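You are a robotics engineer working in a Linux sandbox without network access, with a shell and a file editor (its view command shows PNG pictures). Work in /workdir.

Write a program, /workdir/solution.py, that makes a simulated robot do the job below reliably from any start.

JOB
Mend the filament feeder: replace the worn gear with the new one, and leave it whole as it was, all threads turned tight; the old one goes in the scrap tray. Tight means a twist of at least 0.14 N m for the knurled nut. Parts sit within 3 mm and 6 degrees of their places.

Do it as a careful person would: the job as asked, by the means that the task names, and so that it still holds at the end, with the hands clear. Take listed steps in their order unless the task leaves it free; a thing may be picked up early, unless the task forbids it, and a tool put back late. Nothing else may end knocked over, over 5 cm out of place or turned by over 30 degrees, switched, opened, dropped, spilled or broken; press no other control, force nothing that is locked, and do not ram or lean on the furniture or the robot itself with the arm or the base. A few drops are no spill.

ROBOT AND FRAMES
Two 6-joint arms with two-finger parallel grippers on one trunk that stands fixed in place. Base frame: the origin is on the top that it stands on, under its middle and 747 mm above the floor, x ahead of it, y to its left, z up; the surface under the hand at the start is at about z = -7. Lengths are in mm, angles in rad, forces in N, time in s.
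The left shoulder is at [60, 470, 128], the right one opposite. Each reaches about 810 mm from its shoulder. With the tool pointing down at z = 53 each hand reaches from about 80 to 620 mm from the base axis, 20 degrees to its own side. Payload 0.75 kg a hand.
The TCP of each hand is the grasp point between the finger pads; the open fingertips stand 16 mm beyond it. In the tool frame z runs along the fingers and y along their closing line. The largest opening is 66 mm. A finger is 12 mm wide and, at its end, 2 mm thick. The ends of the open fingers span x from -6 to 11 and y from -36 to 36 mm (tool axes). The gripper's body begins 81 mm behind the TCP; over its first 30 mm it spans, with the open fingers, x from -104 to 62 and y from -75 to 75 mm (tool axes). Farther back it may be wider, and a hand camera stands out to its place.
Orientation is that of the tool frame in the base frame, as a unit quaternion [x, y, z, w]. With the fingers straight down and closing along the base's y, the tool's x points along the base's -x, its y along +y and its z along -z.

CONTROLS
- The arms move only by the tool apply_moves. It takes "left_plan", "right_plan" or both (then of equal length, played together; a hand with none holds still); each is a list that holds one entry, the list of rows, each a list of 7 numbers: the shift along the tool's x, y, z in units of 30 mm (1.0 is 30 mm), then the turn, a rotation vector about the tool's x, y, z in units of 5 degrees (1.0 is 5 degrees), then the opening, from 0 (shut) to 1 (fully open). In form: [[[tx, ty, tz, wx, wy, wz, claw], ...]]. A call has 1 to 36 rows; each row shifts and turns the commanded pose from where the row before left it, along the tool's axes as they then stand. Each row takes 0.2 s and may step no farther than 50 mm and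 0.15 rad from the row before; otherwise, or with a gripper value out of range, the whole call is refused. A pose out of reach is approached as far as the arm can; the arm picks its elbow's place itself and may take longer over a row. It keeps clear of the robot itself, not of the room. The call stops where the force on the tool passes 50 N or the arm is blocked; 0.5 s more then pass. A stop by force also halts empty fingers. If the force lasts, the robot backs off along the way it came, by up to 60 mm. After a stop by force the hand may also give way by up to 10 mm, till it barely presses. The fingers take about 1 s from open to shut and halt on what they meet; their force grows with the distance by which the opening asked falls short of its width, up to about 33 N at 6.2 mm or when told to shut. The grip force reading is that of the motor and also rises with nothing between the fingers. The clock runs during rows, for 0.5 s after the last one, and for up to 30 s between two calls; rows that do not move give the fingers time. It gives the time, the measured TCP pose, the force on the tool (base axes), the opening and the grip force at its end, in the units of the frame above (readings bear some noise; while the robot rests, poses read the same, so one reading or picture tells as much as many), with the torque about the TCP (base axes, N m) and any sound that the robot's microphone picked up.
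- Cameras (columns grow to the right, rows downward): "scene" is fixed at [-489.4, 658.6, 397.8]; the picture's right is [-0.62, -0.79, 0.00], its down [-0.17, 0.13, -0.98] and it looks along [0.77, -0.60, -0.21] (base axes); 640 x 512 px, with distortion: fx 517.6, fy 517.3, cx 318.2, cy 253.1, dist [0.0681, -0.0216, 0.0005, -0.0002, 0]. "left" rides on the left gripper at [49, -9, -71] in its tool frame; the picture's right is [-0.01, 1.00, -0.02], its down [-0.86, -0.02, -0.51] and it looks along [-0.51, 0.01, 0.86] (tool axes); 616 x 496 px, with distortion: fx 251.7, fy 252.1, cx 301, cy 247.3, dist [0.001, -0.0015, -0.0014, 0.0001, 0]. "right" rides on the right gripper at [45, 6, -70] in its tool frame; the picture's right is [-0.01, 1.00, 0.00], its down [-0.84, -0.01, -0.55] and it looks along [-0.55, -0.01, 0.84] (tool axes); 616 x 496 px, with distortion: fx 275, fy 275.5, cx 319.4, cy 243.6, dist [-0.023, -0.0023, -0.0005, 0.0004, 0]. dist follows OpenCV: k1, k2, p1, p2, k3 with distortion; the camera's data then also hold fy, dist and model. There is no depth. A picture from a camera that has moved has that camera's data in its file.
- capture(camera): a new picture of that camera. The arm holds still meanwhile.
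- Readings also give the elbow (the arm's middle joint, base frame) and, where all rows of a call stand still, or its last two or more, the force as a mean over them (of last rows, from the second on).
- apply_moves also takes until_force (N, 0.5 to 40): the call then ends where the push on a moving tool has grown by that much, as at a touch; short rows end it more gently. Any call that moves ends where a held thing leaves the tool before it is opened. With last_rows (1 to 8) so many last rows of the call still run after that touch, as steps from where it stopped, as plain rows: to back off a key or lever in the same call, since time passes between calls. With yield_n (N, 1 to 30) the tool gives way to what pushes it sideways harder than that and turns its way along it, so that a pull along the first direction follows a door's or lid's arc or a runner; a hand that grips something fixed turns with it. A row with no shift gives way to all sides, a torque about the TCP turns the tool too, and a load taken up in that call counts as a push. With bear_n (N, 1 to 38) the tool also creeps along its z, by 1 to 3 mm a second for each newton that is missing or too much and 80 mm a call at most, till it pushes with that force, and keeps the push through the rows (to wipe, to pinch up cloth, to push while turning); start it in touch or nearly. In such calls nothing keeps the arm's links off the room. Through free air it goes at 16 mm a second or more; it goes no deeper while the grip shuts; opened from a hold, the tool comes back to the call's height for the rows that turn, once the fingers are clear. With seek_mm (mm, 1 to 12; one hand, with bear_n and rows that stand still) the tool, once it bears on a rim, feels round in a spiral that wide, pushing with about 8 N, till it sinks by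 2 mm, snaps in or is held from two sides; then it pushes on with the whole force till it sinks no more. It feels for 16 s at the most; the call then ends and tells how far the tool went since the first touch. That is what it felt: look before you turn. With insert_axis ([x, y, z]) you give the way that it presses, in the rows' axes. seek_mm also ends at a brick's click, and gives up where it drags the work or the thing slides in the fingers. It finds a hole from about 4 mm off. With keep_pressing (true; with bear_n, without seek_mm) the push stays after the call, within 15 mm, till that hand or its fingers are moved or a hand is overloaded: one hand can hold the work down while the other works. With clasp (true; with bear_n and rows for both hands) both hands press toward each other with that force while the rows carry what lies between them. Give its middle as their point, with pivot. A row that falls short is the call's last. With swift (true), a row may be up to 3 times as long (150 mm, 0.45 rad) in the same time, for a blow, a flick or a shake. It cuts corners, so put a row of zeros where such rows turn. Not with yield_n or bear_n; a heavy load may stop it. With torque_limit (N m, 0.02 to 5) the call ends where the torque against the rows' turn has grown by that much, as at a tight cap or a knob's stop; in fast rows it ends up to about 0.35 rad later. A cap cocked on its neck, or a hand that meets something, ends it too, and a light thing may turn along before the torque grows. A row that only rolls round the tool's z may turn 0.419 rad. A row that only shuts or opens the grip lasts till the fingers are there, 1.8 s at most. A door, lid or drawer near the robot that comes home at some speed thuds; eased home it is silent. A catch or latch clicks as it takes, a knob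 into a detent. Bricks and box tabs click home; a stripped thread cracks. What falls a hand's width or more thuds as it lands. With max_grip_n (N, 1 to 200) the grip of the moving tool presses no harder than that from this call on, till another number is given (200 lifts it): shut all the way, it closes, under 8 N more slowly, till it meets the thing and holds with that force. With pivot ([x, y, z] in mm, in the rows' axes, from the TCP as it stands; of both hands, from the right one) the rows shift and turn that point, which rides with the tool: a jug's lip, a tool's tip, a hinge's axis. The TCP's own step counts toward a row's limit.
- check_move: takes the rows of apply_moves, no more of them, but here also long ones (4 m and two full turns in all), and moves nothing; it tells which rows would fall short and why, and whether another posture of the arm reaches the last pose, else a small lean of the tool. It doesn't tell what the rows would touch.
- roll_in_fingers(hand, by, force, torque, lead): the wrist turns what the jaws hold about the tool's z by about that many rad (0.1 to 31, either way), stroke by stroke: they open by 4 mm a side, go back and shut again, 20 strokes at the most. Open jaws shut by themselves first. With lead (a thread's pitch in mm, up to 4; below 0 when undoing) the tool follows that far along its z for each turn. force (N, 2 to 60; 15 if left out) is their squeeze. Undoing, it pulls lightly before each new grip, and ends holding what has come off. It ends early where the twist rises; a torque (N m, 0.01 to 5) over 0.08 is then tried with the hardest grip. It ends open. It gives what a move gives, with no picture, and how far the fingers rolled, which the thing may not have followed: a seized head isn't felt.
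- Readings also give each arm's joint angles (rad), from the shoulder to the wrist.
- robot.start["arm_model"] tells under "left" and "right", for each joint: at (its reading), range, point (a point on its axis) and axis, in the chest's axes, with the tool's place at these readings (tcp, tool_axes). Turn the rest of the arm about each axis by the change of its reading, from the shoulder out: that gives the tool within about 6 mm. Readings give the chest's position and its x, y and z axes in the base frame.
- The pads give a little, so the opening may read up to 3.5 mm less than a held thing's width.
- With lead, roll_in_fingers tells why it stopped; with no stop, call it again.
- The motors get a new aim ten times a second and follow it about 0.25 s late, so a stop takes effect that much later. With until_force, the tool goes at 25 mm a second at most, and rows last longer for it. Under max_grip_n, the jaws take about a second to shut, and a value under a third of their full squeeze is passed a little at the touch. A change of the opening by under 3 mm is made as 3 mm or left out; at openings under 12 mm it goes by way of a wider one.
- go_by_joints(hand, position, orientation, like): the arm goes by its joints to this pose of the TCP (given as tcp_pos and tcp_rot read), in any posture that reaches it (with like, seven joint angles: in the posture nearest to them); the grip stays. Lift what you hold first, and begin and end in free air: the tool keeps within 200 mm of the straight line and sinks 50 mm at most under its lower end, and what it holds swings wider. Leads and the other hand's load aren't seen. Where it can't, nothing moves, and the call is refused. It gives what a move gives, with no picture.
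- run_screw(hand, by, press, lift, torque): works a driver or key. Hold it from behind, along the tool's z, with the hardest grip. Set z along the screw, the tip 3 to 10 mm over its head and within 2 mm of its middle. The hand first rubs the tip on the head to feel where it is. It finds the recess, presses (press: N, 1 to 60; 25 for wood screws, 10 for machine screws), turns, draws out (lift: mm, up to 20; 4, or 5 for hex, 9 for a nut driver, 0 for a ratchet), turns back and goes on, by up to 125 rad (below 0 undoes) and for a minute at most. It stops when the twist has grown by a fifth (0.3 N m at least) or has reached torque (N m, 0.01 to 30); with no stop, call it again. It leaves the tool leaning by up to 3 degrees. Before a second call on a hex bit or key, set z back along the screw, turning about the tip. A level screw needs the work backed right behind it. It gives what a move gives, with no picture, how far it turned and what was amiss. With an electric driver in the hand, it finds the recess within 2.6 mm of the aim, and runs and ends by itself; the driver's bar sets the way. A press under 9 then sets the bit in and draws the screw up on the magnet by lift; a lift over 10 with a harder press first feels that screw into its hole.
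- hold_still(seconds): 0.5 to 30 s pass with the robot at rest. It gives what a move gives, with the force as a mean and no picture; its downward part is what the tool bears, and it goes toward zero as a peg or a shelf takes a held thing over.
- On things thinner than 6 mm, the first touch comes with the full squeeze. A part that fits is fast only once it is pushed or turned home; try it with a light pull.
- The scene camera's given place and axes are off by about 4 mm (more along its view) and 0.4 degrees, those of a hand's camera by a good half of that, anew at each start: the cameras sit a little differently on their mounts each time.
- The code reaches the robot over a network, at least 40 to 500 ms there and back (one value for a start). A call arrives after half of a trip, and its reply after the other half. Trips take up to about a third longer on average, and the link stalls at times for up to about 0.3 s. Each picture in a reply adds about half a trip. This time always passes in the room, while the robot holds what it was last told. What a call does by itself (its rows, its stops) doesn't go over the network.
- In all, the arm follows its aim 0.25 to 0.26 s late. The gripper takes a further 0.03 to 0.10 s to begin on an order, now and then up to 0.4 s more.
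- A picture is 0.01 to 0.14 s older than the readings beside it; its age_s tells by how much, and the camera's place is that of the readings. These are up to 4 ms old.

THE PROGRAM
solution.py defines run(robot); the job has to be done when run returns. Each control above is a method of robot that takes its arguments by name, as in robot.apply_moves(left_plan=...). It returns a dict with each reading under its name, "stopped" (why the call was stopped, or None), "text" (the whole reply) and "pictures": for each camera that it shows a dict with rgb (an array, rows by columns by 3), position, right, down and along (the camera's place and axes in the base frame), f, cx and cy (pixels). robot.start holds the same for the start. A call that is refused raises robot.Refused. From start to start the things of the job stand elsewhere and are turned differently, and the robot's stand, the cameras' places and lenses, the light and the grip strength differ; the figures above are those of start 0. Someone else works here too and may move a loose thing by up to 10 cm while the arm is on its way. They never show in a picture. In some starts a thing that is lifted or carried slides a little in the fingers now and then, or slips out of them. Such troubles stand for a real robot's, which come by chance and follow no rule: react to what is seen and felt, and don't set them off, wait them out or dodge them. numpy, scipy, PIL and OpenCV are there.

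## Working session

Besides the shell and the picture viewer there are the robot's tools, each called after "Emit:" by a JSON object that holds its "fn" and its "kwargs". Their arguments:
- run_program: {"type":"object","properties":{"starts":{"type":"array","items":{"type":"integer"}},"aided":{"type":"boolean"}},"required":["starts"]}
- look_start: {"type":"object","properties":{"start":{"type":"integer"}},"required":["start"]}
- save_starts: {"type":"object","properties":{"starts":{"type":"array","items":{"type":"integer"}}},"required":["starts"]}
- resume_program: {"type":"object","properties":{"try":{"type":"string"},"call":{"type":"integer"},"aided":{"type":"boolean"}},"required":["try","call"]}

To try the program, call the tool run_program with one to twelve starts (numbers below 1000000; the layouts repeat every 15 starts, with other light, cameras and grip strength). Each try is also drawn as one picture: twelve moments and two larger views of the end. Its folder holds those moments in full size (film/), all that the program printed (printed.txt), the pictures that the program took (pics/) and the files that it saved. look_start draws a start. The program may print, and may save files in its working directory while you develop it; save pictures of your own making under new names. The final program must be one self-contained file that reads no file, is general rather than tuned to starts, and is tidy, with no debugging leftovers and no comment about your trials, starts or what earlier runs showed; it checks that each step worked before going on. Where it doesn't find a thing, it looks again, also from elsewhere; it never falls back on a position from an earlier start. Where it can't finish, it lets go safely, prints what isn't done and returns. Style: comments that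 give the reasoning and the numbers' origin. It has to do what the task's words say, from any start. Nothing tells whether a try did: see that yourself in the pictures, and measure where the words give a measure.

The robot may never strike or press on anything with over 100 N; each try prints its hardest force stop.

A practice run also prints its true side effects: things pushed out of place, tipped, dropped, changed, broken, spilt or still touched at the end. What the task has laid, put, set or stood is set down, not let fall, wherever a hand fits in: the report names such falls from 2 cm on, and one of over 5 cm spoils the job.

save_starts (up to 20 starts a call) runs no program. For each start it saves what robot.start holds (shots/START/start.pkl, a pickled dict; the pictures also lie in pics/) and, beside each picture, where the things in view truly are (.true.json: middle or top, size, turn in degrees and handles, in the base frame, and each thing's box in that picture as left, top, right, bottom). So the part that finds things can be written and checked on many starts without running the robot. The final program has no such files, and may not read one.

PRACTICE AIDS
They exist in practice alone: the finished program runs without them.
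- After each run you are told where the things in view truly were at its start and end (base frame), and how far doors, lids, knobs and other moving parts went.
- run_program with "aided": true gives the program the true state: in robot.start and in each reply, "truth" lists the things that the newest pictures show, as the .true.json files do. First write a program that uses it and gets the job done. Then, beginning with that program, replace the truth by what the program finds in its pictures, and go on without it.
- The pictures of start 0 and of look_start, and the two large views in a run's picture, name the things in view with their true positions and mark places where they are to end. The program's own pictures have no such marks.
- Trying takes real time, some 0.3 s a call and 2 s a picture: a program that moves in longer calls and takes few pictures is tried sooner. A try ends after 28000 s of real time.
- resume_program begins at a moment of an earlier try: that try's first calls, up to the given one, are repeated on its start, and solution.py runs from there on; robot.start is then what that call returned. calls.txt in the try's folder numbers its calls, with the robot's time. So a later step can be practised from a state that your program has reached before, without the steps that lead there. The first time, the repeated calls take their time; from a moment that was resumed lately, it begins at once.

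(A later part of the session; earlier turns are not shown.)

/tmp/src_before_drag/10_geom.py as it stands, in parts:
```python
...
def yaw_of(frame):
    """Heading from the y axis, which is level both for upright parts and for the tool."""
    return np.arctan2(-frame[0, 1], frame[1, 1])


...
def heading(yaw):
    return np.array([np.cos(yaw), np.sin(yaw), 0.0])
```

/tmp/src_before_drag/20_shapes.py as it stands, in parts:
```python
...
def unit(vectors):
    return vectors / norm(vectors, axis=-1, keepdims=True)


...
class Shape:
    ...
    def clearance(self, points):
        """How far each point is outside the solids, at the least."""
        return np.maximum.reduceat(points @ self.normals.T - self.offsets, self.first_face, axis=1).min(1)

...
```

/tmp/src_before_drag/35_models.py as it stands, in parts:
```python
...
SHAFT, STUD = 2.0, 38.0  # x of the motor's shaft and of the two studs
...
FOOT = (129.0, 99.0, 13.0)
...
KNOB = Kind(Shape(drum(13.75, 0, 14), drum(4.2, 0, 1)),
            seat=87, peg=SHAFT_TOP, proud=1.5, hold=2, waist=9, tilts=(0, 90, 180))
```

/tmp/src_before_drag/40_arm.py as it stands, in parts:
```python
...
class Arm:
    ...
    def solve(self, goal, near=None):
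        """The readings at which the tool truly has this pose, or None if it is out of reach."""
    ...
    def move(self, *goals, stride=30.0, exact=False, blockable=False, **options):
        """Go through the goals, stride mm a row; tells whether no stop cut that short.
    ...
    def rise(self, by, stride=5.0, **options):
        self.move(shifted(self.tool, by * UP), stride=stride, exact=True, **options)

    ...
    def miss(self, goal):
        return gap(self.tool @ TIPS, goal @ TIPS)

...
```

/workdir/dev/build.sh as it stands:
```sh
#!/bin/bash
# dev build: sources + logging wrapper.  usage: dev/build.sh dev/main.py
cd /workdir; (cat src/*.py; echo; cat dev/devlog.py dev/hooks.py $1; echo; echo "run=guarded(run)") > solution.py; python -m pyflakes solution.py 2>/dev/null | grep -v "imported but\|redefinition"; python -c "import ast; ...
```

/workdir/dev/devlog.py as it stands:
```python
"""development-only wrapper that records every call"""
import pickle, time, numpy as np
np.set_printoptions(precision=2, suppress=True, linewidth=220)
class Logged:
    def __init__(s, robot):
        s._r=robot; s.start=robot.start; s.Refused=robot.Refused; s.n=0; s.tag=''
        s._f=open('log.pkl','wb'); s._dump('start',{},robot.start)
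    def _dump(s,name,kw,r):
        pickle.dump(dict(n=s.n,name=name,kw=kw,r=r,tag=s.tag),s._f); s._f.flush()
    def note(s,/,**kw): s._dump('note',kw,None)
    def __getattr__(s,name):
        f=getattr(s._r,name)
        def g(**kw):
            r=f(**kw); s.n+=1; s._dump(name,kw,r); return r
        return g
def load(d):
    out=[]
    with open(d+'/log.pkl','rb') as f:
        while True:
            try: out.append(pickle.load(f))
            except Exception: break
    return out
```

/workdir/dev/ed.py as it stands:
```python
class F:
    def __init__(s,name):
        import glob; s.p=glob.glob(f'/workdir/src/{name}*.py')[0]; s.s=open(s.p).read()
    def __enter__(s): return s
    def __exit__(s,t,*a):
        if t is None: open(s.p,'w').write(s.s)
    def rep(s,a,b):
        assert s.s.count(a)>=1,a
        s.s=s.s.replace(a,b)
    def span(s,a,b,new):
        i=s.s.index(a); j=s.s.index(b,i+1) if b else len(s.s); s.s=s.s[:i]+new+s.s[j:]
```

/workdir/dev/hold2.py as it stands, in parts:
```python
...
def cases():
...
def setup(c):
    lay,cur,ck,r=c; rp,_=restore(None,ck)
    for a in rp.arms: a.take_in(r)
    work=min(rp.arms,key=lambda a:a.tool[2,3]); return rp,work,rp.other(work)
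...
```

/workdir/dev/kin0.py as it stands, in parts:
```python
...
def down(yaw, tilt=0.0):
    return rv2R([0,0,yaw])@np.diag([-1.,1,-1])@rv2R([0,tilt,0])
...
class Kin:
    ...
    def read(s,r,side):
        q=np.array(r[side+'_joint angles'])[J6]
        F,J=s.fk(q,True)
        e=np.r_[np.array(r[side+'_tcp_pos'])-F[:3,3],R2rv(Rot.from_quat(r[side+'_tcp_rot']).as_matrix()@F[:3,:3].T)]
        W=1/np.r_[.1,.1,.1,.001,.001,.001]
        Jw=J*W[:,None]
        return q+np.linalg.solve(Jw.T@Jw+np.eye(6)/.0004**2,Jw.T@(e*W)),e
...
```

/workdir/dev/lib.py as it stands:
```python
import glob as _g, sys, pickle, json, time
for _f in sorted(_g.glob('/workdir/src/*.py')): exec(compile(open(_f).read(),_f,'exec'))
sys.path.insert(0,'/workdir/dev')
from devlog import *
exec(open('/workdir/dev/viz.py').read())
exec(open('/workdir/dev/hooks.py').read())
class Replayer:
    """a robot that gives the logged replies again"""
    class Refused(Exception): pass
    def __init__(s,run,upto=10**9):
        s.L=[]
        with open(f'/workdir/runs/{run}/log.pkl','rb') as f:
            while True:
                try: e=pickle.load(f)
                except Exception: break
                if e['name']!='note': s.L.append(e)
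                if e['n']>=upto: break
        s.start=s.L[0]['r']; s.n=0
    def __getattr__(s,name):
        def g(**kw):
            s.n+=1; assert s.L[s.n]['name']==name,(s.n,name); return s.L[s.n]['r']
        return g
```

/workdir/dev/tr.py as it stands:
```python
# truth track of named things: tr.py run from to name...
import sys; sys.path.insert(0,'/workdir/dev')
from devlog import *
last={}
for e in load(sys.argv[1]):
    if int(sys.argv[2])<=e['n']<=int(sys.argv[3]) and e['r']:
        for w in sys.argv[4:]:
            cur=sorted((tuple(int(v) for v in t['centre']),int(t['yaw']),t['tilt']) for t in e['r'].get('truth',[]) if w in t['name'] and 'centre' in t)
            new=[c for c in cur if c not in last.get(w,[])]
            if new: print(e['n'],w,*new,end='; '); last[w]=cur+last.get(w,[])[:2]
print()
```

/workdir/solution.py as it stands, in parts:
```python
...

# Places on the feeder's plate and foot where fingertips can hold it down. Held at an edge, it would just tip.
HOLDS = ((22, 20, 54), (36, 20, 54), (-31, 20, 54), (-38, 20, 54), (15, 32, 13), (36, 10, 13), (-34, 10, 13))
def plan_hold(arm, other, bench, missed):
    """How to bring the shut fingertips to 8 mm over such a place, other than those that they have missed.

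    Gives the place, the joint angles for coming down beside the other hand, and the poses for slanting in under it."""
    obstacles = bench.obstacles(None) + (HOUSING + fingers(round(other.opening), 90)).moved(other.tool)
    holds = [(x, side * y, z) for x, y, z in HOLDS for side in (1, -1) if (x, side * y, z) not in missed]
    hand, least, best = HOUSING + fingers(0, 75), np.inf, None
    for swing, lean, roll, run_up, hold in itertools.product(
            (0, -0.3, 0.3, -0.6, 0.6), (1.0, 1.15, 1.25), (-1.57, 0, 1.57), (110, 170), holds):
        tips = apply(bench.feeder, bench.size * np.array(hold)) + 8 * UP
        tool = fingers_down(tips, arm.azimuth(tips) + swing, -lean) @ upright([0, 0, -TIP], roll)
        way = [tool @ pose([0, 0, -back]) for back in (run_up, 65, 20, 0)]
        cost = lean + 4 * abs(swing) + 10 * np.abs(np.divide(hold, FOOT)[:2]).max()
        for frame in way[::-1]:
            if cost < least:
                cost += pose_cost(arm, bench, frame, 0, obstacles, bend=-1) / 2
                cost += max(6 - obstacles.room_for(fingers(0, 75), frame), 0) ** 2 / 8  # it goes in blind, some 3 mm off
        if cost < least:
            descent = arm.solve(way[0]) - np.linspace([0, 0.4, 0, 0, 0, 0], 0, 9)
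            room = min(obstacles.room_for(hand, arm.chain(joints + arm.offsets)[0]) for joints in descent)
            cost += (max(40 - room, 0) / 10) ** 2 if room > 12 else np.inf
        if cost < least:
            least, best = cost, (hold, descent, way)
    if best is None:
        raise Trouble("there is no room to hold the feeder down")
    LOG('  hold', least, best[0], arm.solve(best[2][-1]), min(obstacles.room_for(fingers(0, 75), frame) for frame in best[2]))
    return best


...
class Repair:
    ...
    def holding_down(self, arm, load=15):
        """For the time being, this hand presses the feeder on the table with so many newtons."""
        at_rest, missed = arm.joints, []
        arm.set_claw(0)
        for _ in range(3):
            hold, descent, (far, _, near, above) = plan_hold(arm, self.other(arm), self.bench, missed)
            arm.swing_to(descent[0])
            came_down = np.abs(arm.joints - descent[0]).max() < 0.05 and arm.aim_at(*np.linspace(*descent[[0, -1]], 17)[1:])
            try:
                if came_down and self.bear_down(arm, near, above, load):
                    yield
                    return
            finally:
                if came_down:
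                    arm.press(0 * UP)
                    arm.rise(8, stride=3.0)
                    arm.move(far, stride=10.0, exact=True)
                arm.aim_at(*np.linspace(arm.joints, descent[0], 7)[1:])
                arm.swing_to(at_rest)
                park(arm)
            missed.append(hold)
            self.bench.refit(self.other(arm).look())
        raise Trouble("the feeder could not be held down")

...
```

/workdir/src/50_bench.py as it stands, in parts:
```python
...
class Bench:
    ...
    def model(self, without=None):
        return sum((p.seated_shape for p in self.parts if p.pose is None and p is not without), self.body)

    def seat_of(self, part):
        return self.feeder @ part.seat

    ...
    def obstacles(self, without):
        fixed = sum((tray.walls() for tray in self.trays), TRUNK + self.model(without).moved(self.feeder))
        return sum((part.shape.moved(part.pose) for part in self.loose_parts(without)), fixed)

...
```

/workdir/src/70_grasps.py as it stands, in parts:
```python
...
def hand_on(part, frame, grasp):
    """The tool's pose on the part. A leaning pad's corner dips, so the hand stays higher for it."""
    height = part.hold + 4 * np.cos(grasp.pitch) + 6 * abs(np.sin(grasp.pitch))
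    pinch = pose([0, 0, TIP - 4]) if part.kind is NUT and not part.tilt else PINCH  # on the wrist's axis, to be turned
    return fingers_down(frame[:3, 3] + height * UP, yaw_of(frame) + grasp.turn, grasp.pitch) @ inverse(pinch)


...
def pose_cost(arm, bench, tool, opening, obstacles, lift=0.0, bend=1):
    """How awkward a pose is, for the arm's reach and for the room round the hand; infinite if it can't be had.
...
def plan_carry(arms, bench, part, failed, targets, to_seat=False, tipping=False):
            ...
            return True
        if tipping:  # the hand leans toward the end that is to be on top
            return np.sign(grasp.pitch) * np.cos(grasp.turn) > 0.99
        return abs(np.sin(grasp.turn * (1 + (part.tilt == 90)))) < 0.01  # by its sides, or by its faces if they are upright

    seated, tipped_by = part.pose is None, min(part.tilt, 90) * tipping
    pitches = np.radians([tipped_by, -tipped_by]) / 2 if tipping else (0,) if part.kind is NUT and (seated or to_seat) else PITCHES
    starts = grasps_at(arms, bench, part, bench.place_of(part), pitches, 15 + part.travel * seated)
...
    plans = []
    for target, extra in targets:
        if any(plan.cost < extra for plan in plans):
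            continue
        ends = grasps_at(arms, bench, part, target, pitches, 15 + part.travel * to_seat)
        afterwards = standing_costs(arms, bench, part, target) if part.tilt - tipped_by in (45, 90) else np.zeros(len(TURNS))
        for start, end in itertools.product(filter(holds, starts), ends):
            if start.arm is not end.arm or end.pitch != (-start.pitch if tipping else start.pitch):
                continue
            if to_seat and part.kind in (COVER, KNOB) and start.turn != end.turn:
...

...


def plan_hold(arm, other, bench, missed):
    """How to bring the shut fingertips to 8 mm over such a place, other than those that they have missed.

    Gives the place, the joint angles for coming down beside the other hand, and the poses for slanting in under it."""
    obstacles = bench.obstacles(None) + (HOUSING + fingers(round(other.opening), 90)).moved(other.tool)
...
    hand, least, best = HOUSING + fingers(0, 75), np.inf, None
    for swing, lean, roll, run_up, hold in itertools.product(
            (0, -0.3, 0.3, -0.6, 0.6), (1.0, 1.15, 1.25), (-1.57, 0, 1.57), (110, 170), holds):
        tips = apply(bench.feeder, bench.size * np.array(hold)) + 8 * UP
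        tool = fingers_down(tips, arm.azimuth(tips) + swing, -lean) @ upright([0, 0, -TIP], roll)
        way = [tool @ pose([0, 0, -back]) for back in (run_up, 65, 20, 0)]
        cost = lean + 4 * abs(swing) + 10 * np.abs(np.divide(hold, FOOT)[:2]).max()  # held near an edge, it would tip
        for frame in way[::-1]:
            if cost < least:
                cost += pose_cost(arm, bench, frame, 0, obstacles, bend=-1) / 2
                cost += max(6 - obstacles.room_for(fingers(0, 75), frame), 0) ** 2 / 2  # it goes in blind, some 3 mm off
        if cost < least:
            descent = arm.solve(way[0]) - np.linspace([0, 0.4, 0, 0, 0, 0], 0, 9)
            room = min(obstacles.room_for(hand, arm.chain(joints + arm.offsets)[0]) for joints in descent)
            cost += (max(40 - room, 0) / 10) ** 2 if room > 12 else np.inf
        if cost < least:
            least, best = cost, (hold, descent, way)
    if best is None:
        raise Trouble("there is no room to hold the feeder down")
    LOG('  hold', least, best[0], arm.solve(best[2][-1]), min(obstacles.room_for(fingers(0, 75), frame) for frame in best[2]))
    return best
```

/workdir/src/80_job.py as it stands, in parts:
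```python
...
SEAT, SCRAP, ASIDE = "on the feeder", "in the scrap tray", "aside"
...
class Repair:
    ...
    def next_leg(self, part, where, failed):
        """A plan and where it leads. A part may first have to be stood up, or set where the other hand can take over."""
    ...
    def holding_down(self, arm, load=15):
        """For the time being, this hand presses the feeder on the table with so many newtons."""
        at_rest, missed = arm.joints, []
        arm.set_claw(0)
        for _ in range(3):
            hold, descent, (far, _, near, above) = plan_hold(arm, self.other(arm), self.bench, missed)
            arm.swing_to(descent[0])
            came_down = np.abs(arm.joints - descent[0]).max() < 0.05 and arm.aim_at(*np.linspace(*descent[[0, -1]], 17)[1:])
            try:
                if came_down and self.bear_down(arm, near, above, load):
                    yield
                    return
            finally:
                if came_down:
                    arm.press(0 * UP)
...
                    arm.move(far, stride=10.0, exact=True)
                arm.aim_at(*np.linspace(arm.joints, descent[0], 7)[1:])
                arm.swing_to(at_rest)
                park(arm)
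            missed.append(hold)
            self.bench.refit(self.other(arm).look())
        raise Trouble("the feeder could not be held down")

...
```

```bash
cd /workdir && cat > /tmp/e2.py <<'E'
exec(open('/workdir/dev/ed.py').read())
with F('70') as f:
    f.span('''# Places on the feeder's plate and foot''','''def plan_hold''','''# Places on the nuts, the cover and the plate where fingertips can hold the feeder down.
HOLDS = [(STUD, 0, 97), (-STUD, 0, 97)] + [(x, side * y, z) for side in (1, -1) for x, y, z in (
    (20, 7, 84), (-18, 7, 84), (22, 20, 54), (36, 20, 54), (-31, 20, 54), (-38, 20, 54))]


''')
    f.rep('''    holds = [(x, side * y, z) for x, y, z in HOLDS for side in (1, -1) if (x, side * y, z) not in missed]
''','''    holds = [hold for hold in HOLDS if hold not in missed and bench.model().clearance(bench.size * np.array([hold]))[0] < 1]
''')
    f.rep('''10 * np.abs(np.divide(hold, FOOT)[:2]).max()''','''10 * np.abs(np.divide(hold, FOOT)[:2]).max()  # held near an edge, it would tip''')
    f.rep('''frame), 0) ** 2 / 8  # it goes in blind''','''frame), 0) ** 2 / 2  # it goes in blind''')
    f.rep('''    plans = []
    for target, extra in targets:''','''    if seated and part.kind is KNOB:  # turned toward the other arm, the hand's bracket would keep that from helping
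        for start in starts:
            helper = start.arm.shoulder * [1, -1, 0] - bench.feeder[:3, 3]
            starts[start] += 4 * heading(yaw_of(bench.feeder) + start.turn) @ unit(helper)
    plans = []
    for target, extra in targets:''')
with F('80') as f:
    f.rep('''                    arm.rise(8, stride=3.0)
                    arm.move(far''','''                    arm.rise(max(arm.miss(above)[2], 0), stride=3.0)  # out the way that it came, or it may catch
                    arm.move(far''')
E
python /tmp/e2.py && cat > dev/hold4.py <<'E'
__name__='x'; exec(open('/workdir/dev/hold2.py').read())
got=[]
def LOG(*a): got.append(a)
for c in cases():
    if not any(w in c[1] for w in sys.argv[1:]): continue
    rp,work,h=setup(c); b=rp.bench; s=f'{c[0]:2d} {c[1][:6]}'
    ws=[work.wrist]
    if 'knob' in c[1]:
        p,_=rp.next_leg(b.knob,ASIDE,[]); 
        if p.start.arm is not work: work,h=h,work
        work.joints=work.solve(hand_on(b.knob,b.seat_of(b.knob),p.start)); work.opening=25; ws=[work.wrist]; s+=f' g{pose_cost(work,b,work.tool,35,b.obstacles(b.knob)):.1f}'
    if 'nut' in c[1]: ws=[2.5,-2.2]
    for w in ws:
        work.joints[5]=work.sense*w; t=time.time()
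        try: plan_hold(h,work,b,[]); a=got[-1]; s+=f' | w {w:4.1f} {a[1]:5.1f} {a[2]} room {a[4]:.1f} j5 {a[3][5]:.1f} {time.time()-t:.0f}s'
        except Trouble: s+=' | none'
    print(s,flush=True)
E
export OMP_NUM_THREADS=1; (python dev/hold4.py knob worn > /tmp/h1.txt 2>&1 &  python dev/hold4.py nut > /tmp/h2.txt 2>&1; wait); cat /tmp/h1.txt /tmp/h2.txt
```

```text
 0 knob a g1.1 | w  2.6   6.1 (-38, 20, 54) room 5.4 j5 1.9 2s
 1 knob a g1.0 | w -2.5   5.1 (-38.0, 0, 97) room 5.9 j5 1.5 1s
 2 knob a g0.7 | w  2.0   4.9 (-38.0, 0, 97) room 5.9 j5 -1.6 1s
 3 knob a g1.0 | w  2.4   6.5 (-38.0, 0, 97) room 5.9 j5 -2.1 3s
 4 knob a g1.0 | w -2.5   5.9 (-38.0, 0, 97) room 5.8 j5 2.0 2s
 5 knob a g1.1 | w -2.6   5.9 (38.0, 0, 97) room 5.8 j5 2.1 2s
 6 knob a g1.1 | w  2.5   6.0 (-38.0, 0, 97) room 5.8 j5 -2.0 2s
 7 knob a g0.8 | w -2.2   5.6 (22, 20, 54) room 5.4 j5 1.6 2s
 8 knob a g1.3 | w  2.2   5.2 (36, 20, 54) room 6.1 j5 1.6 2s
 9 knob a g0.6 | w  1.9   5.0 (-38.0, 0, 97) room 5.9 j5 1.6 1s
10 knob a g1.0 | w  2.5   5.1 (-38.0, 0, 97) room 5.8 j5 -1.5 1s
11 knob a g1.1 | w -2.6   5.9 (38.0, 0, 97) room 5.8 j5 2.0 2s
12 knob a g0.7 | w  2.0   5.0 (-38.0, 0, 97) room 5.8 j5 -1.6 1s
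13 knob a g1.0 | w  2.4   5.9 (38.0, 0, 97) room 5.8 j5 2.0 2s
14 knob a g1.0 | w -2.5   5.5 (-38.0, 0, 97) room 5.9 j5 -1.6 2s
 0 worn g | w -1.0   6.8 (-31, 20, 54) room 7.0 j5 2.0 2s
 1 worn g | w -0.2   8.4 (-38, 20, 54) room 6.1 j5 1.5 2s
 2 worn g | w -1.1  10.3 (-31, 20, 54) room 7.0 j5 -0.9 2s
 3 worn g | w -1.5   7.4 (-38, 20, 54) room 7.1 j5 -1.9 2s
 4 worn g | w  0.4  10.0 (-31, -20, 54) room 6.2 j5 2.3 2s
 5 worn g | w -0.1  10.7 (36, 20, 54) room 5.8 j5 2.0 1s
 6 worn g | w -1.4   6.6 (-31, 20, 54) room 5.4 j5 -1.8 2s
 7 worn g | w -1.4   6.9 (36, 20, 54) room 5.7 j5 1.6 2s
 8 worn g | w -2.0   8.1 (22, 20, 54) room 6.1 j5 1.6 1s
 9 worn g | w -1.3   7.7 (-38, 20, 54) room 7.2 j5 2.4 2s
10 worn g | w -0.4   9.1 (-31, 20, 54) room 6.7 j5 2.3 2s
11 worn g | w -0.2  11.0 (-31, 20, 54) room 6.2 j5 2.1 2s
12 worn g | w -0.4   7.0 (-38, -20, 54) room 7.2 j5 -2.2 2s
13 worn g | w -0.5   7.7 (36, 20, 54) room 7.1 j5 2.0 2s
14 worn g | w  0.4   8.9 (-31, -20, 54) room 6.0 j5 2.3 2s
 0 first  | w  2.5   6.1 (-38, 20, 54) room 5.4 j5 1.9 3s | w -2.2   6.1 (-38, 20, 54) room 5.4 j5 1.9 2s
 1 first  | w  2.5   4.9 (-38.0, 0, 97) room 5.9 j5 1.5 1s | w -2.2   4.9 (-38.0, 0, 97) room 5.9 j5 1.5 1s
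 2 first  | w  2.5   4.9 (-38.0, 0, 97) room 5.9 j5 -1.6 1s | w -2.2   4.9 (-38.0, 0, 97) room 5.9 j5 -1.6 1s
 3 first  | w  2.5   6.8 (22, -20, 54) room 5.7 j5 1.3 3s | w -2.2   6.2 (22, -20, 54) room 5.7 j5 1.3 2s
 4 first  | w  2.5   5.8 (-38.0, 0, 97) room 5.9 j5 2.2 2s | w -2.2   5.8 (-38.0, 0, 97) room 5.9 j5 2.2 2s
 5 first  | w  2.5  28.0 (36, 20, 54) room 0.3 j5 0.4 2s | w -2.2  17.6 (36, 20, 54) room 2.4 j5 2.0 2s
 6 first  | w  2.5   4.7 (-18, 7, 84) room 4.4 j5 -1.6 2s | w -2.2   5.7 (-38.0, 0, 97) room 5.9 j5 -1.6 2s
 7 first  | w  2.5   6.0 (-18, 7, 84) room 5.4 j5 2.3 2s | w -2.2   6.1 (22, 20, 54) room 5.7 j5 1.6 2s
 8 first  | w  2.5   5.4 (22, 20, 54) room 6.1 j5 1.6 2s | w -2.2   5.7 (22, 20, 54) room 6.1 j5 1.6 2s
 9 first  | w  2.5   4.9 (-38.0, 0, 97) room 5.9 j5 1.6 1s | w -2.2   4.9 (-38.0, 0, 97) room 5.9 j5 1.6 1s
10 first  | w  2.5   5.1 (-38.0, 0, 97) room 5.8 j5 -1.5 2s | w -2.2   5.1 (-38.0, 0, 97) room 5.8 j5 -1.5 2s
11 first  | w  2.5  19.1 (36, -20, 54) room 2.2 j5 -1.6 2s | w -2.2  19.3 (36, 20, 54) room 2.5 j5 2.2 3s
12 first  | w  2.5   4.9 (-38.0, 0, 97) room 6.0 j5 -1.6 1s | w -2.2   5.0 (-38.0, 0, 97) room 5.8 j5 1.6 1s
13 first  | w  2.5  26.5 (36, 20, 54) room 0.3 j5 0.3 2s | w -2.2  20.2 (36, 20, 54) room 2.0 j5 1.9 2s
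14 first  | w  2.5   5.4 (-38.0, 0, 97) room 5.9 j5 -1.6 2s | w -2.2   5.4 (-38.0, 0, 97) room 5.9 j5 -1.6 2s
 0 second | w  2.5   8.9 (-38, 20, 54) room 4.8 j5 2.0 2s | w -2.2   8.8 (-31, 20, 54) room 5.6 j5 -1.1 2s
 1 second | w  2.5  11.5 (-38, 20, 54) room 3.6 j5 1.8 2s | w -2.2  10.7 (-38, 20, 54) room 3.9 j5 1.5 2s
 2 second | w  2.5   4.2 (20, -7, 84) room 5.0 j5 1.5 1s | w -2.2   3.6 (20, -7, 84) room 7.0 j5 -1.6 1s
 3 second | w  2.5   4.0 (20, -7, 84) room 5.7 j5 -1.6 1s | w -2.2   4.7 (20, -7, 84) room 5.7 j5 -1.6 1s
 4 second | w  2.5  12.1 (-38, -20, 54) room 4.6 j5 2.2 2s | w -2.2  12.6 (-38, -20, 54) room 4.6 j5 2.2 2s
 5 second | w  2.5  12.4 (20, 7, 84) room 2.3 j5 2.3 2s | w -2.2  12.4 (20, 7, 84) room 2.3 j5 2.3 2s
 6 second | w  2.5   9.3 (-31, 20, 54) room 5.1 j5 1.9 3s | w -2.2   7.9 (36, 20, 54) room 7.1 j5 2.2 3s
 7 second | w  2.5   4.3 (22, 20, 54) room 5.4 j5 1.6 1s | w -2.2   3.6 (20, 7, 84) room 7.0 j5 1.6 1s
 8 second | w  2.5   4.8 (22, 20, 54) room 6.1 j5 1.6 1s | w -2.2   4.7 (22, 20, 54) room 7.2 j5 1.6 1s
 9 second | w  2.5  10.3 (-38, 20, 54) room 4.7 j5 2.0 2s | w -2.2  10.3 (-38, 20, 54) room 4.7 j5 2.0 2s
10 second | w  2.5   6.1 (20, -7, 84) room 6.9 j5 1.0 2s | w -2.2   5.5 (20, -7, 84) room 7.4 j5 0.7 2s
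11 second | w  2.5   9.8 (20, 7, 84) room 3.5 j5 -0.7 2s | w -2.2   9.8 (20, 7, 84) room 3.5 j5 -0.7 2s
12 second | w  2.5  10.5 (-38, -20, 54) room 4.8 j5 0.9 2s | w -2.2   9.1 (-31, -20, 54) room 4.7 j5 0.9 3s
13 second | w  2.5  10.9 (20, 7, 84) room 5.2 j5 1.5 2s | w -2.2  10.9 (20, 7, 84) room 5.2 j5 1.5 2s
14 second | w  2.5   5.9 (20, 7, 84) room 7.4 j5 0.9 2s | w -2.2   9.5 (20, 7, 84) room 7.4 j5 0.9 3s
```

```bash
cd /workdir && dev/build.sh && python -c "import ast;ast.parse(open('solution.py').read())" && tail -3 solution.py
```

```text
    return g

run=guarded(run)
```

Emit:
{"fn": "run_program", "kwargs": {"starts": [172,173,174,175,176,177,178,179,180,181,182,183], "aided": true}}

```text
start 172: the program ran to its end; ended at 1401 s after 751 calls; force stops 0; side effects: none; picture: runs/038_start172/film.png
truly, at the start (base frame, mm): feeder body middle [196.0, 55.0, 43.0], turned -171.0 degrees; idler bearing middle [215.0, 58.0, 54.0], turned -171.0 degrees; new gear middle [268.0, -82.0, 9.0], turned -75.0 degrees; feeder cover middle [196.0, 55.0, 74.0], turned -171.0 degrees; knurled nut middle [234.0, 61.0, 85.0], turned -171.0 degrees; knurled nut middle [159.0, 49.0, 85.0], turned 93.0 degrees; feed knob middle [194.0, 55.0, 88.0], turned -171.0 degrees; worn gear middle [194.0, 55.0, 58.0], turned -171.0 degrees; scrap tray top [34.0, 174.0, -2.0], turned 137.0 degrees; parts tray middle [256.0, -156.0, 0.0], turned 125.0 degrees; scrap tray middle [34.0, 174.0, 4.0], turned 137.0 degrees
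truly, at the end (base frame, mm): feeder body middle [192.0, 67.0, 43.0], turned -171.0 degrees; idler bearing middle [210.0, 70.0, 54.0], turned -171.0 degrees; new gear middle [190.0, 67.0, 58.0], turned -127.0 degrees; feeder cover middle [192.0, 68.0, 74.0], turned -171.0 degrees; knurled nut middle [230.0, 73.0, 85.0], turned 78.0 degrees; knurled nut middle [155.0, 62.0, 85.0], turned 35.0 degrees; feed knob middle [190.0, 67.0, 88.0], turned -112.0 degrees; worn gear middle [35.0, 172.0, 8.0], turned 122.0 degrees; scrap tray top [34.0, 174.0, -2.0], turned 137.0 degrees; parts tray middle [256.0, -156.0, 0.0], turned 125.0 degrees

start 173: the program ran to its end; ended at 1163 s after 636 calls; force stops 0; side effects: none; picture: runs/038_start173/film.png
truly, at the start (base frame, mm): feeder body middle [134.0, -70.0, 38.0], turned 10.0 degrees; new gear middle [-3.0, -173.0, 5.0], turned -91.0 degrees; feeder cover middle [134.0, -70.0, 68.0], turned 10.0 degrees; knurled nut middle [98.0, -76.0, 78.0], turned 10.0 degrees; knurled nut middle [170.0, -64.0, 79.0], turned 108.0 degrees; feed knob middle [136.0, -70.0, 81.0], turned 10.0 degrees; worn gear middle [136.0, -70.0, 53.0], turned 10.0 degrees; scrap tray top [252.0, 13.0, -5.0], turned 28.0 degrees; toy crab middle [390.0, 381.0, 3.0], turned 80.0 degrees; clicker case middle [485.0, 311.0, 2.0], turned 128.0 degrees
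truly, at the end (base frame, mm): feeder body middle [136.0, -80.0, 38.0], turned 10.0 degrees; new gear middle [137.0, -80.0, 53.0], turned -35.0 degrees; feeder cover middle [135.0, -81.0, 68.0], turned 10.0 degrees; knurled nut middle [100.0, -86.0, 78.0], turned 157.0 degrees; knurled nut middle [172.0, -73.0, 78.0], turned -80.0 degrees; feed knob middle [138.0, -80.0, 81.0], turned 11.0 degrees; worn gear middle [250.0, 11.0, 4.0], turned -124.0 degrees; scrap tray top [252.0, 13.0, -5.0], turned 28.0 degrees; toy crab middle [390.0, 381.0, 3.0], turned 80.0 degrees; clicker case middle [485.0, 311.0, 2.0], turned 128.0 degrees

start 174: the program ran to its end; ended at 1522 s after 595 calls; force stops 0; side effects: none; picture: runs/038_start174/film.png
truly, at the start (base frame, mm): feeder body middle [317.0, -67.0, 38.0], turned -50.0 degrees; new gear middle [192.0, 120.0, 4.0], turned -16.0 degrees; feeder cover middle [317.0, -67.0, 69.0], turned -50.0 degrees; knurled nut middle [292.0, -39.0, 80.0], turned 171.0 degrees; knurled nut middle [341.0, -95.0, 79.0], turned 54.0 degrees; feed knob middle [318.0, -69.0, 82.0], turned -50.0 degrees; scrap tray top [228.0, -288.0, -6.0], turned -70.0 degrees; parts tray middle [235.0, 132.0, -5.0], turned -94.0 degrees; scrap tray middle [228.0, -288.0, 0.0], turned -70.0 degrees; leaflet middle [545.0, -114.0, 123.0], turned -84.0 degrees; toy crab middle [334.0, -534.0, 2.0], turned -29.0 degrees; clicker case middle [244.0, -558.0, 0.0], turned -46.0 degrees
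truly, at the end (base frame, mm): feeder body middle [260.0, -112.0, 38.0], turned -16.0 degrees; idler bearing middle [242.0, -107.0, 49.0], turned -16.0 degrees; new gear middle [192.0, 120.0, 4.0], turned -16.0 degrees; feeder cover middle [260.0, -113.0, 69.0], turned -16.0 degrees; knurled nut middle [224.0, -102.0, 82.0], turned -153.0 degrees; knurled nut middle [366.0, -207.0, -3.0], turned -8.0 degrees; feed knob middle [168.0, -81.0, -3.0], turned 74.0 degrees; worn gear middle [262.0, -113.0, 53.0], turned -14.0 degrees; scrap tray top [228.0, -288.0, -6.0], turned -70.0 degrees; scrap tray middle [228.0, -288.0, 0.0], turned -70.0 degrees; toy crab middle [334.0, -534.0, 2.0], turned -29.0 degrees; clicker case middle [244.0, -558.0, 0.0], turned -46.0 degrees; leaflet middle [555.0, -190.0, 123.0], turned -49.0 degrees; parts tray middle [235.0, 132.0, -5.0], turned -94.0 degrees
Stopped: the second nut is nowhere to be seen. Not done: undo the second nut; lift the cover off; put the worn gear in the scrap tray; fit the new gear; put the cover back; screw the first nut on tight; screw the second nut on tight; press the knob back on; check the work.

start 175: the program ran to its end; ended at 1188 s after 649 calls; force stops 0; side effects: none; picture: runs/038_start175/film.png
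truly, at the start (base frame, mm): feeder body middle [120.0, -50.0, 42.0], turned -81.0 degrees; idler bearing middle [117.0, -32.0, 54.0], turned -81.0 degrees; new gear middle [263.0, 63.0, 8.0], turned 166.0 degrees; feeder cover middle [120.0, -50.0, 74.0], turned -81.0 degrees; knurled nut middle [114.0, -12.0, 84.0], turned 130.0 degrees; knurled nut middle [126.0, -87.0, 84.0], turned -81.0 degrees; feed knob middle [121.0, -52.0, 87.0], turned -81.0 degrees; worn gear middle [121.0, -52.0, 58.0], turned -81.0 degrees; scrap tray top [194.0, -273.0, -2.0], turned -124.0 degrees; toy crab middle [391.0, -561.0, 6.0], turned 48.0 degrees; scrap tray middle [194.0, -273.0, 4.0], turned -124.0 degrees; clicker case middle [204.0, -576.0, 5.0], turned 39.0 degrees; parts tray middle [296.0, 121.0, -1.0], turned -78.0 degrees; leaflet middle [531.0, 26.0, 127.0], turned -89.0 degrees
truly, at the end (base frame, mm): feeder body middle [120.0, -49.0, 42.0], turned -85.0 degrees; idler bearing middle [119.0, -30.0, 54.0], turned -85.0 degrees; new gear middle [121.0, -50.0, 58.0], turned 140.0 degrees; feeder cover middle [120.0, -49.0, 73.0], turned -85.0 degrees; knurled nut middle [117.0, -11.0, 84.0], turned 78.0 degrees; knurled nut middle [124.0, -86.0, 84.0], turned 175.0 degrees; feed knob middle [121.0, -51.0, 87.0], turned -86.0 degrees; worn gear middle [194.0, -274.0, 8.0], turned -116.0 degrees; scrap tray top [194.0, -273.0, -2.0], turned -124.0 degrees; scrap tray middle [194.0, -273.0, 4.0], turned -124.0 degrees; toy crab middle [391.0, -561.0, 6.0], turned 48.0 degrees; clicker case middle [204.0, -576.0, 5.0], turned 39.0 degrees; parts tray middle [296.0, 121.0, -1.0], turned -78.0 degrees

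start 176: the program ran to its end; ended at 1242 s after 674 calls; force stops 0; side effects: none; picture: runs/038_start176/film.png
truly, at the start (base frame, mm): feeder body middle [125.0, 65.0, 40.0], turned -83.0 degrees; idler bearing middle [123.0, 83.0, 52.0], turned -83.0 degrees; new gear middle [200.0, 232.0, 7.0], turned 151.0 degrees; feeder cover middle [125.0, 65.0, 71.0], turned -83.0 degrees; knurled nut middle [121.0, 102.0, 82.0], turned -83.0 degrees; knurled nut middle [130.0, 28.0, 82.0], turned 119.0 degrees; feed knob middle [126.0, 63.0, 85.0], turned -83.0 degrees; worn gear middle [126.0, 63.0, 56.0], turned -83.0 degrees; scrap tray top [265.0, -130.0, -3.0], turned -75.0 degrees; leaflet middle [555.0, -18.0, 125.0], turned -89.0 degrees; scrap tray middle [265.0, -130.0, 3.0], turned -75.0 degrees; parts tray middle [259.0, 266.0, -2.0], turned -95.0 degrees; toy crab middle [457.0, -389.0, 4.0], turned -22.0 degrees; clicker case middle [190.0, -378.0, 4.0], turned -17.0 degrees
truly, at the end (base frame, mm): feeder body middle [127.0, 66.0, 40.0], turned -83.0 degrees; idler bearing middle [125.0, 84.0, 52.0], turned -83.0 degrees; new gear middle [127.0, 64.0, 56.0], turned 111.0 degrees; feeder cover middle [127.0, 67.0, 71.0], turned -83.0 degrees; knurled nut middle [123.0, 103.0, 82.0], turned 114.0 degrees; knurled nut middle [131.0, 29.0, 82.0], turned 23.0 degrees; feed knob middle [127.0, 64.0, 85.0], turned -85.0 degrees; worn gear middle [263.0, -130.0, 7.0], turned -119.0 degrees; scrap tray top [265.0, -130.0, -3.0], turned -75.0 degrees; clicker case middle [190.0, -378.0, 4.0], turned -17.0 degrees; parts tray middle [259.0, 266.0, -2.0], turned -95.0 degrees; toy crab middle [457.0, -389.0, 4.0], turned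 -22.0 degrees; scrap tray middle [265.0, -130.0, 3.0], turned -75.0 degrees

start 177: the program ran to its end; ended at 1386 s after 723 calls; force stops 0; side effects: none; picture: runs/038_start177/film.png
truly, at the start (base frame, mm): feeder body middle [321.0, -99.0, 44.0], turned -107.0 degrees; idler bearing middle [326.0, -83.0, 54.0], turned -107.0 degrees; new gear middle [260.0, 85.0, 12.0], turned -135.0 degrees; feeder cover middle [321.0, -99.0, 73.0], turned -107.0 degrees; knurled nut middle [331.0, -66.0, 84.0], turned 114.0 degrees; knurled nut middle [311.0, -133.0, 83.0], turned -111.0 degrees; feed knob middle [320.0, -101.0, 86.0], turned -107.0 degrees; worn gear middle [320.0, -101.0, 58.0], turned -107.0 degrees; scrap tray top [194.0, -228.0, 2.0], turned -85.0 degrees; parts tray middle [283.0, 127.0, 4.0], turned -78.0 degrees; scrap tray middle [194.0, -228.0, 8.0], turned -85.0 degrees; leaflet middle [581.0, -192.0, 131.0], turned -91.0 degrees; toy crab middle [338.0, -551.0, 10.0], turned 6.0 degrees
truly, at the end (base frame, mm): feeder body middle [322.0, -97.0, 44.0], turned -108.0 degrees; idler bearing middle [327.0, -81.0, 54.0], turned -108.0 degrees; new gear middle [321.0, -99.0, 58.0], turned 1.0 degrees; feeder cover middle [322.0, -98.0, 73.0], turned -108.0 degrees; knurled nut middle [333.0, -64.0, 83.0], turned 165.0 degrees; knurled nut middle [311.0, -131.0, 83.0], turned -64.0 degrees; feed knob middle [321.0, -99.0, 86.0], turned -108.0 degrees; worn gear middle [195.0, -228.0, 12.0], turned -115.0 degrees; scrap tray top [194.0, -228.0, 2.0], turned -85.0 degrees; toy crab middle [338.0, -551.0, 10.0], turned 6.0 degrees; scrap tray middle [194.0, -228.0, 8.0], turned -85.0 degrees; clicker case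 middle [201.0, -587.0, 9.0], turned 15.0 degrees; parts tray middle [283.0, 127.0, 4.0], turned -78.0 degrees; leaflet middle [581.0, -192.0, 131.0], turned -91.0 degrees

start 178: the program ran to its end; ended at 1656 s after 839 calls; force stops 0; side effects: none; picture: runs/038_start178/film.png
truly, at the start (base frame, mm): feeder body middle [145.0, -88.0, 43.0], turned 73.0 degrees; idler bearing middle [140.0, -105.0, 54.0], turned 73.0 degrees; feeder cover middle [145.0, -88.0, 74.0], turned 73.0 degrees; knurled nut middle [134.0, -124.0, 84.0], turned 73.0 degrees; knurled nut middle [156.0, -53.0, 84.0], turned 73.0 degrees; feed knob middle [146.0, -86.0, 88.0], turned 73.0 degrees; worn gear middle [146.0, -86.0, 58.0], turned 73.0 degrees; scrap tray top [236.0, 91.0, 0.0], turned 17.0 degrees; toy crab middle [297.0, 447.0, 8.0], turned 172.0 degrees; clicker case middle [413.0, 305.0, 7.0], turned 151.0 degrees
truly, at the end (base frame, mm): feeder body middle [145.0, -92.0, 43.0], turned 74.0 degrees; idler bearing middle [140.0, -109.0, 54.0], turned 74.0 degrees; new gear middle [146.0, -90.0, 58.0], turned -9.0 degrees; feeder cover middle [145.0, -92.0, 74.0], turned 74.0 degrees; knurled nut middle [135.0, -128.0, 84.0], turned -88.0 degrees; knurled nut middle [156.0, -56.0, 84.0], turned -136.0 degrees; feed knob middle [146.0, -90.0, 88.0], turned -95.0 degrees; worn gear middle [237.0, 89.0, 10.0], turned 49.0 degrees; scrap tray top [236.0, 91.0, 0.0], turned 17.0 degrees; toy crab middle [297.0, 447.0, 8.0], turned 172.0 degrees; clicker case middle [413.0, 305.0, 7.0], turned 151.0 degrees; scrap tray middle [236.0, 91.0, 6.0], turned 17.0 degrees

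start 179: the program ran to its end; ended at 1240 s after 748 calls; force stops 0; side effects: none; picture: runs/038_start179/film.png
truly, at the start (base frame, mm): feeder body middle [130.0, 58.0, 44.0], turned 78.0 degrees; idler bearing middle [126.0, 41.0, 55.0], turned 78.0 degrees; new gear middle [157.0, -90.0, 13.0], turned -98.0 degrees; feeder cover middle [130.0, 58.0, 74.0], turned 78.0 degrees; knurled nut middle [122.0, 23.0, 84.0], turned -127.0 degrees; knurled nut middle [137.0, 92.0, 84.0], turned -19.0 degrees; feed knob middle [130.0, 60.0, 87.0], turned 78.0 degrees; worn gear middle [130.0, 60.0, 59.0], turned 78.0 degrees; scrap tray top [197.0, 280.0, 3.0], turned 94.0 degrees; clicker case middle [325.0, 522.0, 10.0], turned -172.0 degrees; scrap tray middle [197.0, 280.0, 9.0], turned 94.0 degrees; parts tray middle [105.0, -137.0, 4.0], turned 81.0 degrees; toy crab middle [147.0, 600.0, 11.0], turned 122.0 degrees
truly, at the end (base frame, mm): feeder body middle [126.0, 62.0, 44.0], turned 67.0 degrees; idler bearing middle [119.0, 46.0, 55.0], turned 67.0 degrees; new gear middle [126.0, 64.0, 59.0], turned -121.0 degrees; feeder cover middle [125.0, 63.0, 74.0], turned 67.0 degrees; knurled nut middle [112.0, 29.0, 83.0], turned 177.0 degrees; knurled nut middle [139.0, 95.0, 83.0], turned 124.0 degrees; feed knob middle [126.0, 64.0, 87.0], turned 67.0 degrees; worn gear middle [197.0, 277.0, 12.0], turned 138.0 degrees; scrap tray top [197.0, 280.0, 3.0], turned 94.0 degrees; clicker case middle [325.0, 522.0, 10.0], turned -172.0 degrees; scrap tray middle [197.0, 280.0, 9.0], turned 94.0 degrees; toy crab middle [147.0, 600.0, 11.0], turned 122.0 degrees; parts tray middle [105.0, -137.0, 4.0], turned 81.0 degrees

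start 180: the program ran to its end; ended at 1125 s after 630 calls; force stops 0; side effects: none; picture: runs/038_start180/film.png
truly, at the start (base frame, mm): feeder body middle [145.0, -91.0, 40.0], turned -42.0 degrees; idler bearing middle [131.0, -79.0, 52.0], turned -42.0 degrees; new gear middle [249.0, 65.0, 6.0], turned 90.0 degrees; feeder cover middle [145.0, -91.0, 71.0], turned -42.0 degrees; knurled nut middle [117.0, -66.0, 82.0], turned 49.0 degrees; knurled nut middle [173.0, -117.0, 83.0], turned 80.0 degrees; feed knob middle [146.0, -93.0, 85.0], turned -42.0 degrees; worn gear middle [146.0, -93.0, 56.0], turned -42.0 degrees; scrap tray top [232.0, -267.0, -3.0], turned -109.0 degrees; parts tray middle [286.0, 99.0, -2.0], turned -87.0 degrees; leaflet middle [517.0, -178.0, 125.0], turned -84.0 degrees; scrap tray middle [232.0, -267.0, 3.0], turned -109.0 degrees
truly, at the end (base frame, mm): feeder body middle [142.0, -101.0, 40.0], turned -44.0 degrees; idler bearing middle [129.0, -88.0, 52.0], turned -44.0 degrees; new gear middle [143.0, -102.0, 56.0], turned 135.0 degrees; feeder cover middle [142.0, -102.0, 71.0], turned -44.0 degrees; knurled nut middle [115.0, -75.0, 82.0], turned -124.0 degrees; knurled nut middle [169.0, -127.0, 82.0], turned 23.0 degrees; feed knob middle [143.0, -102.0, 85.0], turned -45.0 degrees; worn gear middle [234.0, -265.0, 7.0], turned -124.0 degrees; scrap tray top [233.0, -267.0, -3.0], turned -109.0 degrees; scrap tray middle [233.0, -267.0, 3.0], turned -109.0 degrees; toy crab middle [264.0, -610.0, 4.0], turned -18.0 degrees; leaflet middle [517.0, -178.0, 125.0], turned -84.0 degrees; clicker case middle [155.0, -606.0, 3.0], turned 39.0 degrees; parts tray middle [286.0, 99.0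, -2.0], turned -87.0 degrees

start 181: the program ran to its end; ended at 1373 s after 668 calls; force stops 0; side effects: none; picture: runs/038_start181/film.png
truly, at the start (base frame, mm): feeder body middle [138.0, 52.0, 40.0], turned 109.0 degrees; idler bearing middle [144.0, 34.0, 51.0], turned 109.0 degrees; new gear middle [249.0, -97.0, 6.0], turned -110.0 degrees; feeder cover middle [138.0, 52.0, 71.0], turned 109.0 degrees; knurled nut middle [150.0, 16.0, 82.0], turned 109.0 degrees; knurled nut middle [126.0, 88.0, 82.0], turned -62.0 degrees; feed knob middle [137.0, 54.0, 85.0], turned 109.0 degrees; worn gear middle [137.0, 54.0, 55.0], turned 109.0 degrees; scrap tray top [22.0, 236.0, -4.0], turned 122.0 degrees; parts tray middle [242.0, -154.0, -3.0], turned 144.0 degrees; scrap tray middle [22.0, 236.0, 2.0], turned 122.0 degrees
truly, at the end (base frame, mm): feeder body middle [137.0, 59.0, 40.0], turned 106.0 degrees; idler bearing middle [142.0, 41.0, 51.0], turned 106.0 degrees; new gear middle [136.0, 61.0, 55.0], turned -93.0 degrees; feeder cover middle [137.0, 60.0, 71.0], turned 106.0 degrees; knurled nut middle [147.0, 23.0, 82.0], turned -53.0 degrees; knurled nut middle [126.0, 95.0, 82.0], turned -162.0 degrees; feed knob middle [136.0, 61.0, 85.0], turned 105.0 degrees; worn gear middle [21.0, 232.0, 6.0], turned 76.0 degrees; scrap tray top [22.0, 236.0, -4.0], turned 122.0 degrees; parts tray middle [242.0, -154.0, -3.0], turned 144.0 degrees; scrap tray middle [22.0, 236.0, 2.0], turned 122.0 degrees

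start 182: the program ran to its end; ended at 1302 s after 711 calls; force stops 0; side effects: none; picture: runs/038_start182/film.png
truly, at the start (base frame, mm): feeder body middle [309.0, -21.0, 39.0], turned -59.0 degrees; idler bearing middle [300.0, -5.0, 50.0], turned -59.0 degrees; new gear middle [195.0, 129.0, 5.0], turned 31.0 degrees; feeder cover middle [309.0, -21.0, 70.0], turned -59.0 degrees; knurled nut middle [290.0, 11.0, 81.0], turned 74.0 degrees; knurled nut middle [329.0, -53.0, 80.0], turned -59.0 degrees; feed knob middle [310.0, -22.0, 84.0], turned -59.0 degrees; worn gear middle [310.0, -22.0, 54.0], turned -59.0 degrees; scrap tray top [165.0, -194.0, -5.0], turned -61.0 degrees; parts tray middle [235.0, 178.0, -4.0], turned -68.0 degrees; leaflet middle [534.0, 76.0, 124.0], turned -87.0 degrees; scrap tray middle [165.0, -194.0, 1.0], turned -61.0 degrees; clicker case middle [231.0, -470.0, 1.0], turned -3.0 degrees; toy crab middle [372.0, -492.0, 3.0], turned 38.0 degrees
truly, at the end (base frame, mm): feeder body middle [307.0, -24.0, 39.0], turned -62.0 degrees; idler bearing middle [299.0, -8.0, 50.0], turned -62.0 degrees; new gear middle [308.0, -26.0, 54.0], turned 13.0 degrees; feeder cover middle [307.0, -25.0, 70.0], turned -62.0 degrees; knurled nut middle [290.0, 9.0, 80.0], turned 58.0 degrees; knurled nut middle [325.0, -57.0, 80.0], turned -128.0 degrees; feed knob middle [308.0, -26.0, 84.0], turned -63.0 degrees; worn gear middle [164.0, -194.0, 5.0], turned -106.0 degrees; scrap tray top [165.0, -194.0, -5.0], turned -61.0 degrees; clicker case middle [231.0, -470.0, 1.0], turned -3.0 degrees; toy crab middle [372.0, -492.0, 3.0], turned 38.0 degrees; parts tray middle [235.0, 178.0, -4.0], turned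 -68.0 degrees; scrap tray middle [165.0, -194.0, 1.0], turned -61.0 degrees

start 183: the program ran to its end; ended at 1263 s after 695 calls; force stops 0; side effects: none; picture: runs/038_start183/film.png
truly, at the start (base frame, mm): feeder body middle [169.0, 3.0, 42.0], turned -19.0 degrees; idler bearing middle [152.0, 9.0, 54.0], turned -19.0 degrees; new gear middle [200.0, 222.0, 8.0], turned -145.0 degrees; feeder cover middle [169.0, 3.0, 74.0], turned -19.0 degrees; knurled nut middle [133.0, 15.0, 84.0], turned -19.0 degrees; knurled nut middle [205.0, -9.0, 85.0], turned 153.0 degrees; feed knob middle [171.0, 3.0, 88.0], turned -19.0 degrees; worn gear middle [171.0, 3.0, 58.0], turned -19.0 degrees; leaflet middle [523.0, 63.0, 127.0], turned -75.0 degrees; scrap tray middle [219.0, -164.0, 5.0], turned -101.0 degrees; parts tray middle [259.0, 258.0, -1.0], turned -89.0 degrees; toy crab middle [425.0, -395.0, 6.0], turned 42.0 degrees; clicker case middle [292.0, -438.0, 5.0], turned -29.0 degrees
truly, at the end (base frame, mm): feeder body middle [171.0, 5.0, 42.0], turned -19.0 degrees; idler bearing middle [154.0, 11.0, 54.0], turned -19.0 degrees; new gear middle [173.0, 4.0, 58.0], turned -133.0 degrees; feeder cover middle [171.0, 5.0, 74.0], turned -18.0 degrees; knurled nut middle [136.0, 17.0, 84.0], turned 87.0 degrees; knurled nut middle [207.0, -7.0, 84.0], turned 5.0 degrees; feed knob middle [173.0, 4.0, 88.0], turned -19.0 degrees; clicker case middle [292.0, -438.0, 5.0], turned -29.0 degrees; toy crab middle [425.0, -395.0, 6.0], turned 42.0 degrees; parts tray middle [259.0, 258.0, -1.0], turned -89.0 degrees; scrap tray middle [219.0, -164.0, 5.0], turned -101.0 degrees
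```

```bash
cd /workdir && grep -E "DRAG|CAME|Trouble:|Error|hold MISSED|holding|SLIP|thud" runs/038*/out.txt | cut -c10-150; python dev/tr.py runs/038_start174 0 720 "feeder body" leaflet| tr ';' '\n' | awk 'NR%3==1' | head -40 | tr '\n' ';'; grep -n -m1 FAILED runs/038_start174/out.txt
```

```text
start172/out.txt:79   holding [23.14 17.33 55.72] [ 1.2  5.2 15.2]
start174/out.txt:80   holding [-36.28   0.46  97.22] [ 1.5 -3.9 14.9]
start174/out.txt:247 SLIP second nut [ 217.51 -127.63  132.88]
start174/out.txt:<run_path>.Trouble: the second nut is nowhere to be seen
start175/out.txt:83   holding [-36.     0.98  98.33] [-0.5  4.3 20.8]
start176/out.txt:95   holding [35.98  1.32 96.77] [ 0.2  2.2 16.7]
start177/out.txt:78   holding [-33.82   1.64  92.07] [  5.9 -12.3  12.8]
start177/out.txt:255   CAME along 4.2 [ -1.1  -1.9 -10.8]
start178/out.txt:76   holding [35.86 -1.95 95.99] [ 0.6 -2.8 17.9]
start179/out.txt:79   holding [-33.53   1.96  93.09] [ 0.4  7.  15.8]
start179/out.txt:475   holding [-15.81  -6.87  79.66] [ 2.   4.4 16.2]
start179/out.txt:534   holding [-14.31  -7.04  79.06] [ 1.   7.7 14.3]
start179/out.txt:691   holding [33.89 -2.49 92.8 ] [ 2.1 -6.7 13.6]
start181/out.txt:80   holding [-36.5   -2.99 100.04] [ 0.   2.3 16.2]
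start182/out.txt:83   holding [-36.23  -1.28  99.12] [ 0.2 -1.3 16.6]
start183/out.txt:80   holding [-36.84  -1.74  96.89] [ 1.7 -3.9 15.2]
0 feeder body ((317, -67, 38), -50, 0); 80 feeder body ((317, -66, 38), -50, 0); 123 feeder body ((318, -65, 38), -49, 0); 206 feeder body ((318, -66, 38), -49, 0); 227 feeder body ((318, -67, 38), -49, 0); 240 feeder body ((318, -67, 39), -48, 1); 244 feeder body ((316, -71, 40), -45, 2); 247 feeder body ((250, -128, 38), -17, 0); 280 feeder body ((252, -124, 38), -17, 0); 309 feeder body ((256, -118, 38), -16, 0); 324 feeder body ((258, -115, 38), -16, 0); 381 leaflet ((481, -203, 123), -70, 0); 429 leaflet ((495, -204, 123), -67, 0); 432 leaflet ((499, -203, 123), -66, 0); 450 leaflet ((516, -203, 123), -62, 0); 453 leaflet ((523, -201, 123), -61, 0); 456 leaflet ((527, -198, 123), -60, 0); 466 leaflet ((548, -192, 123), -52, 0); ;
```

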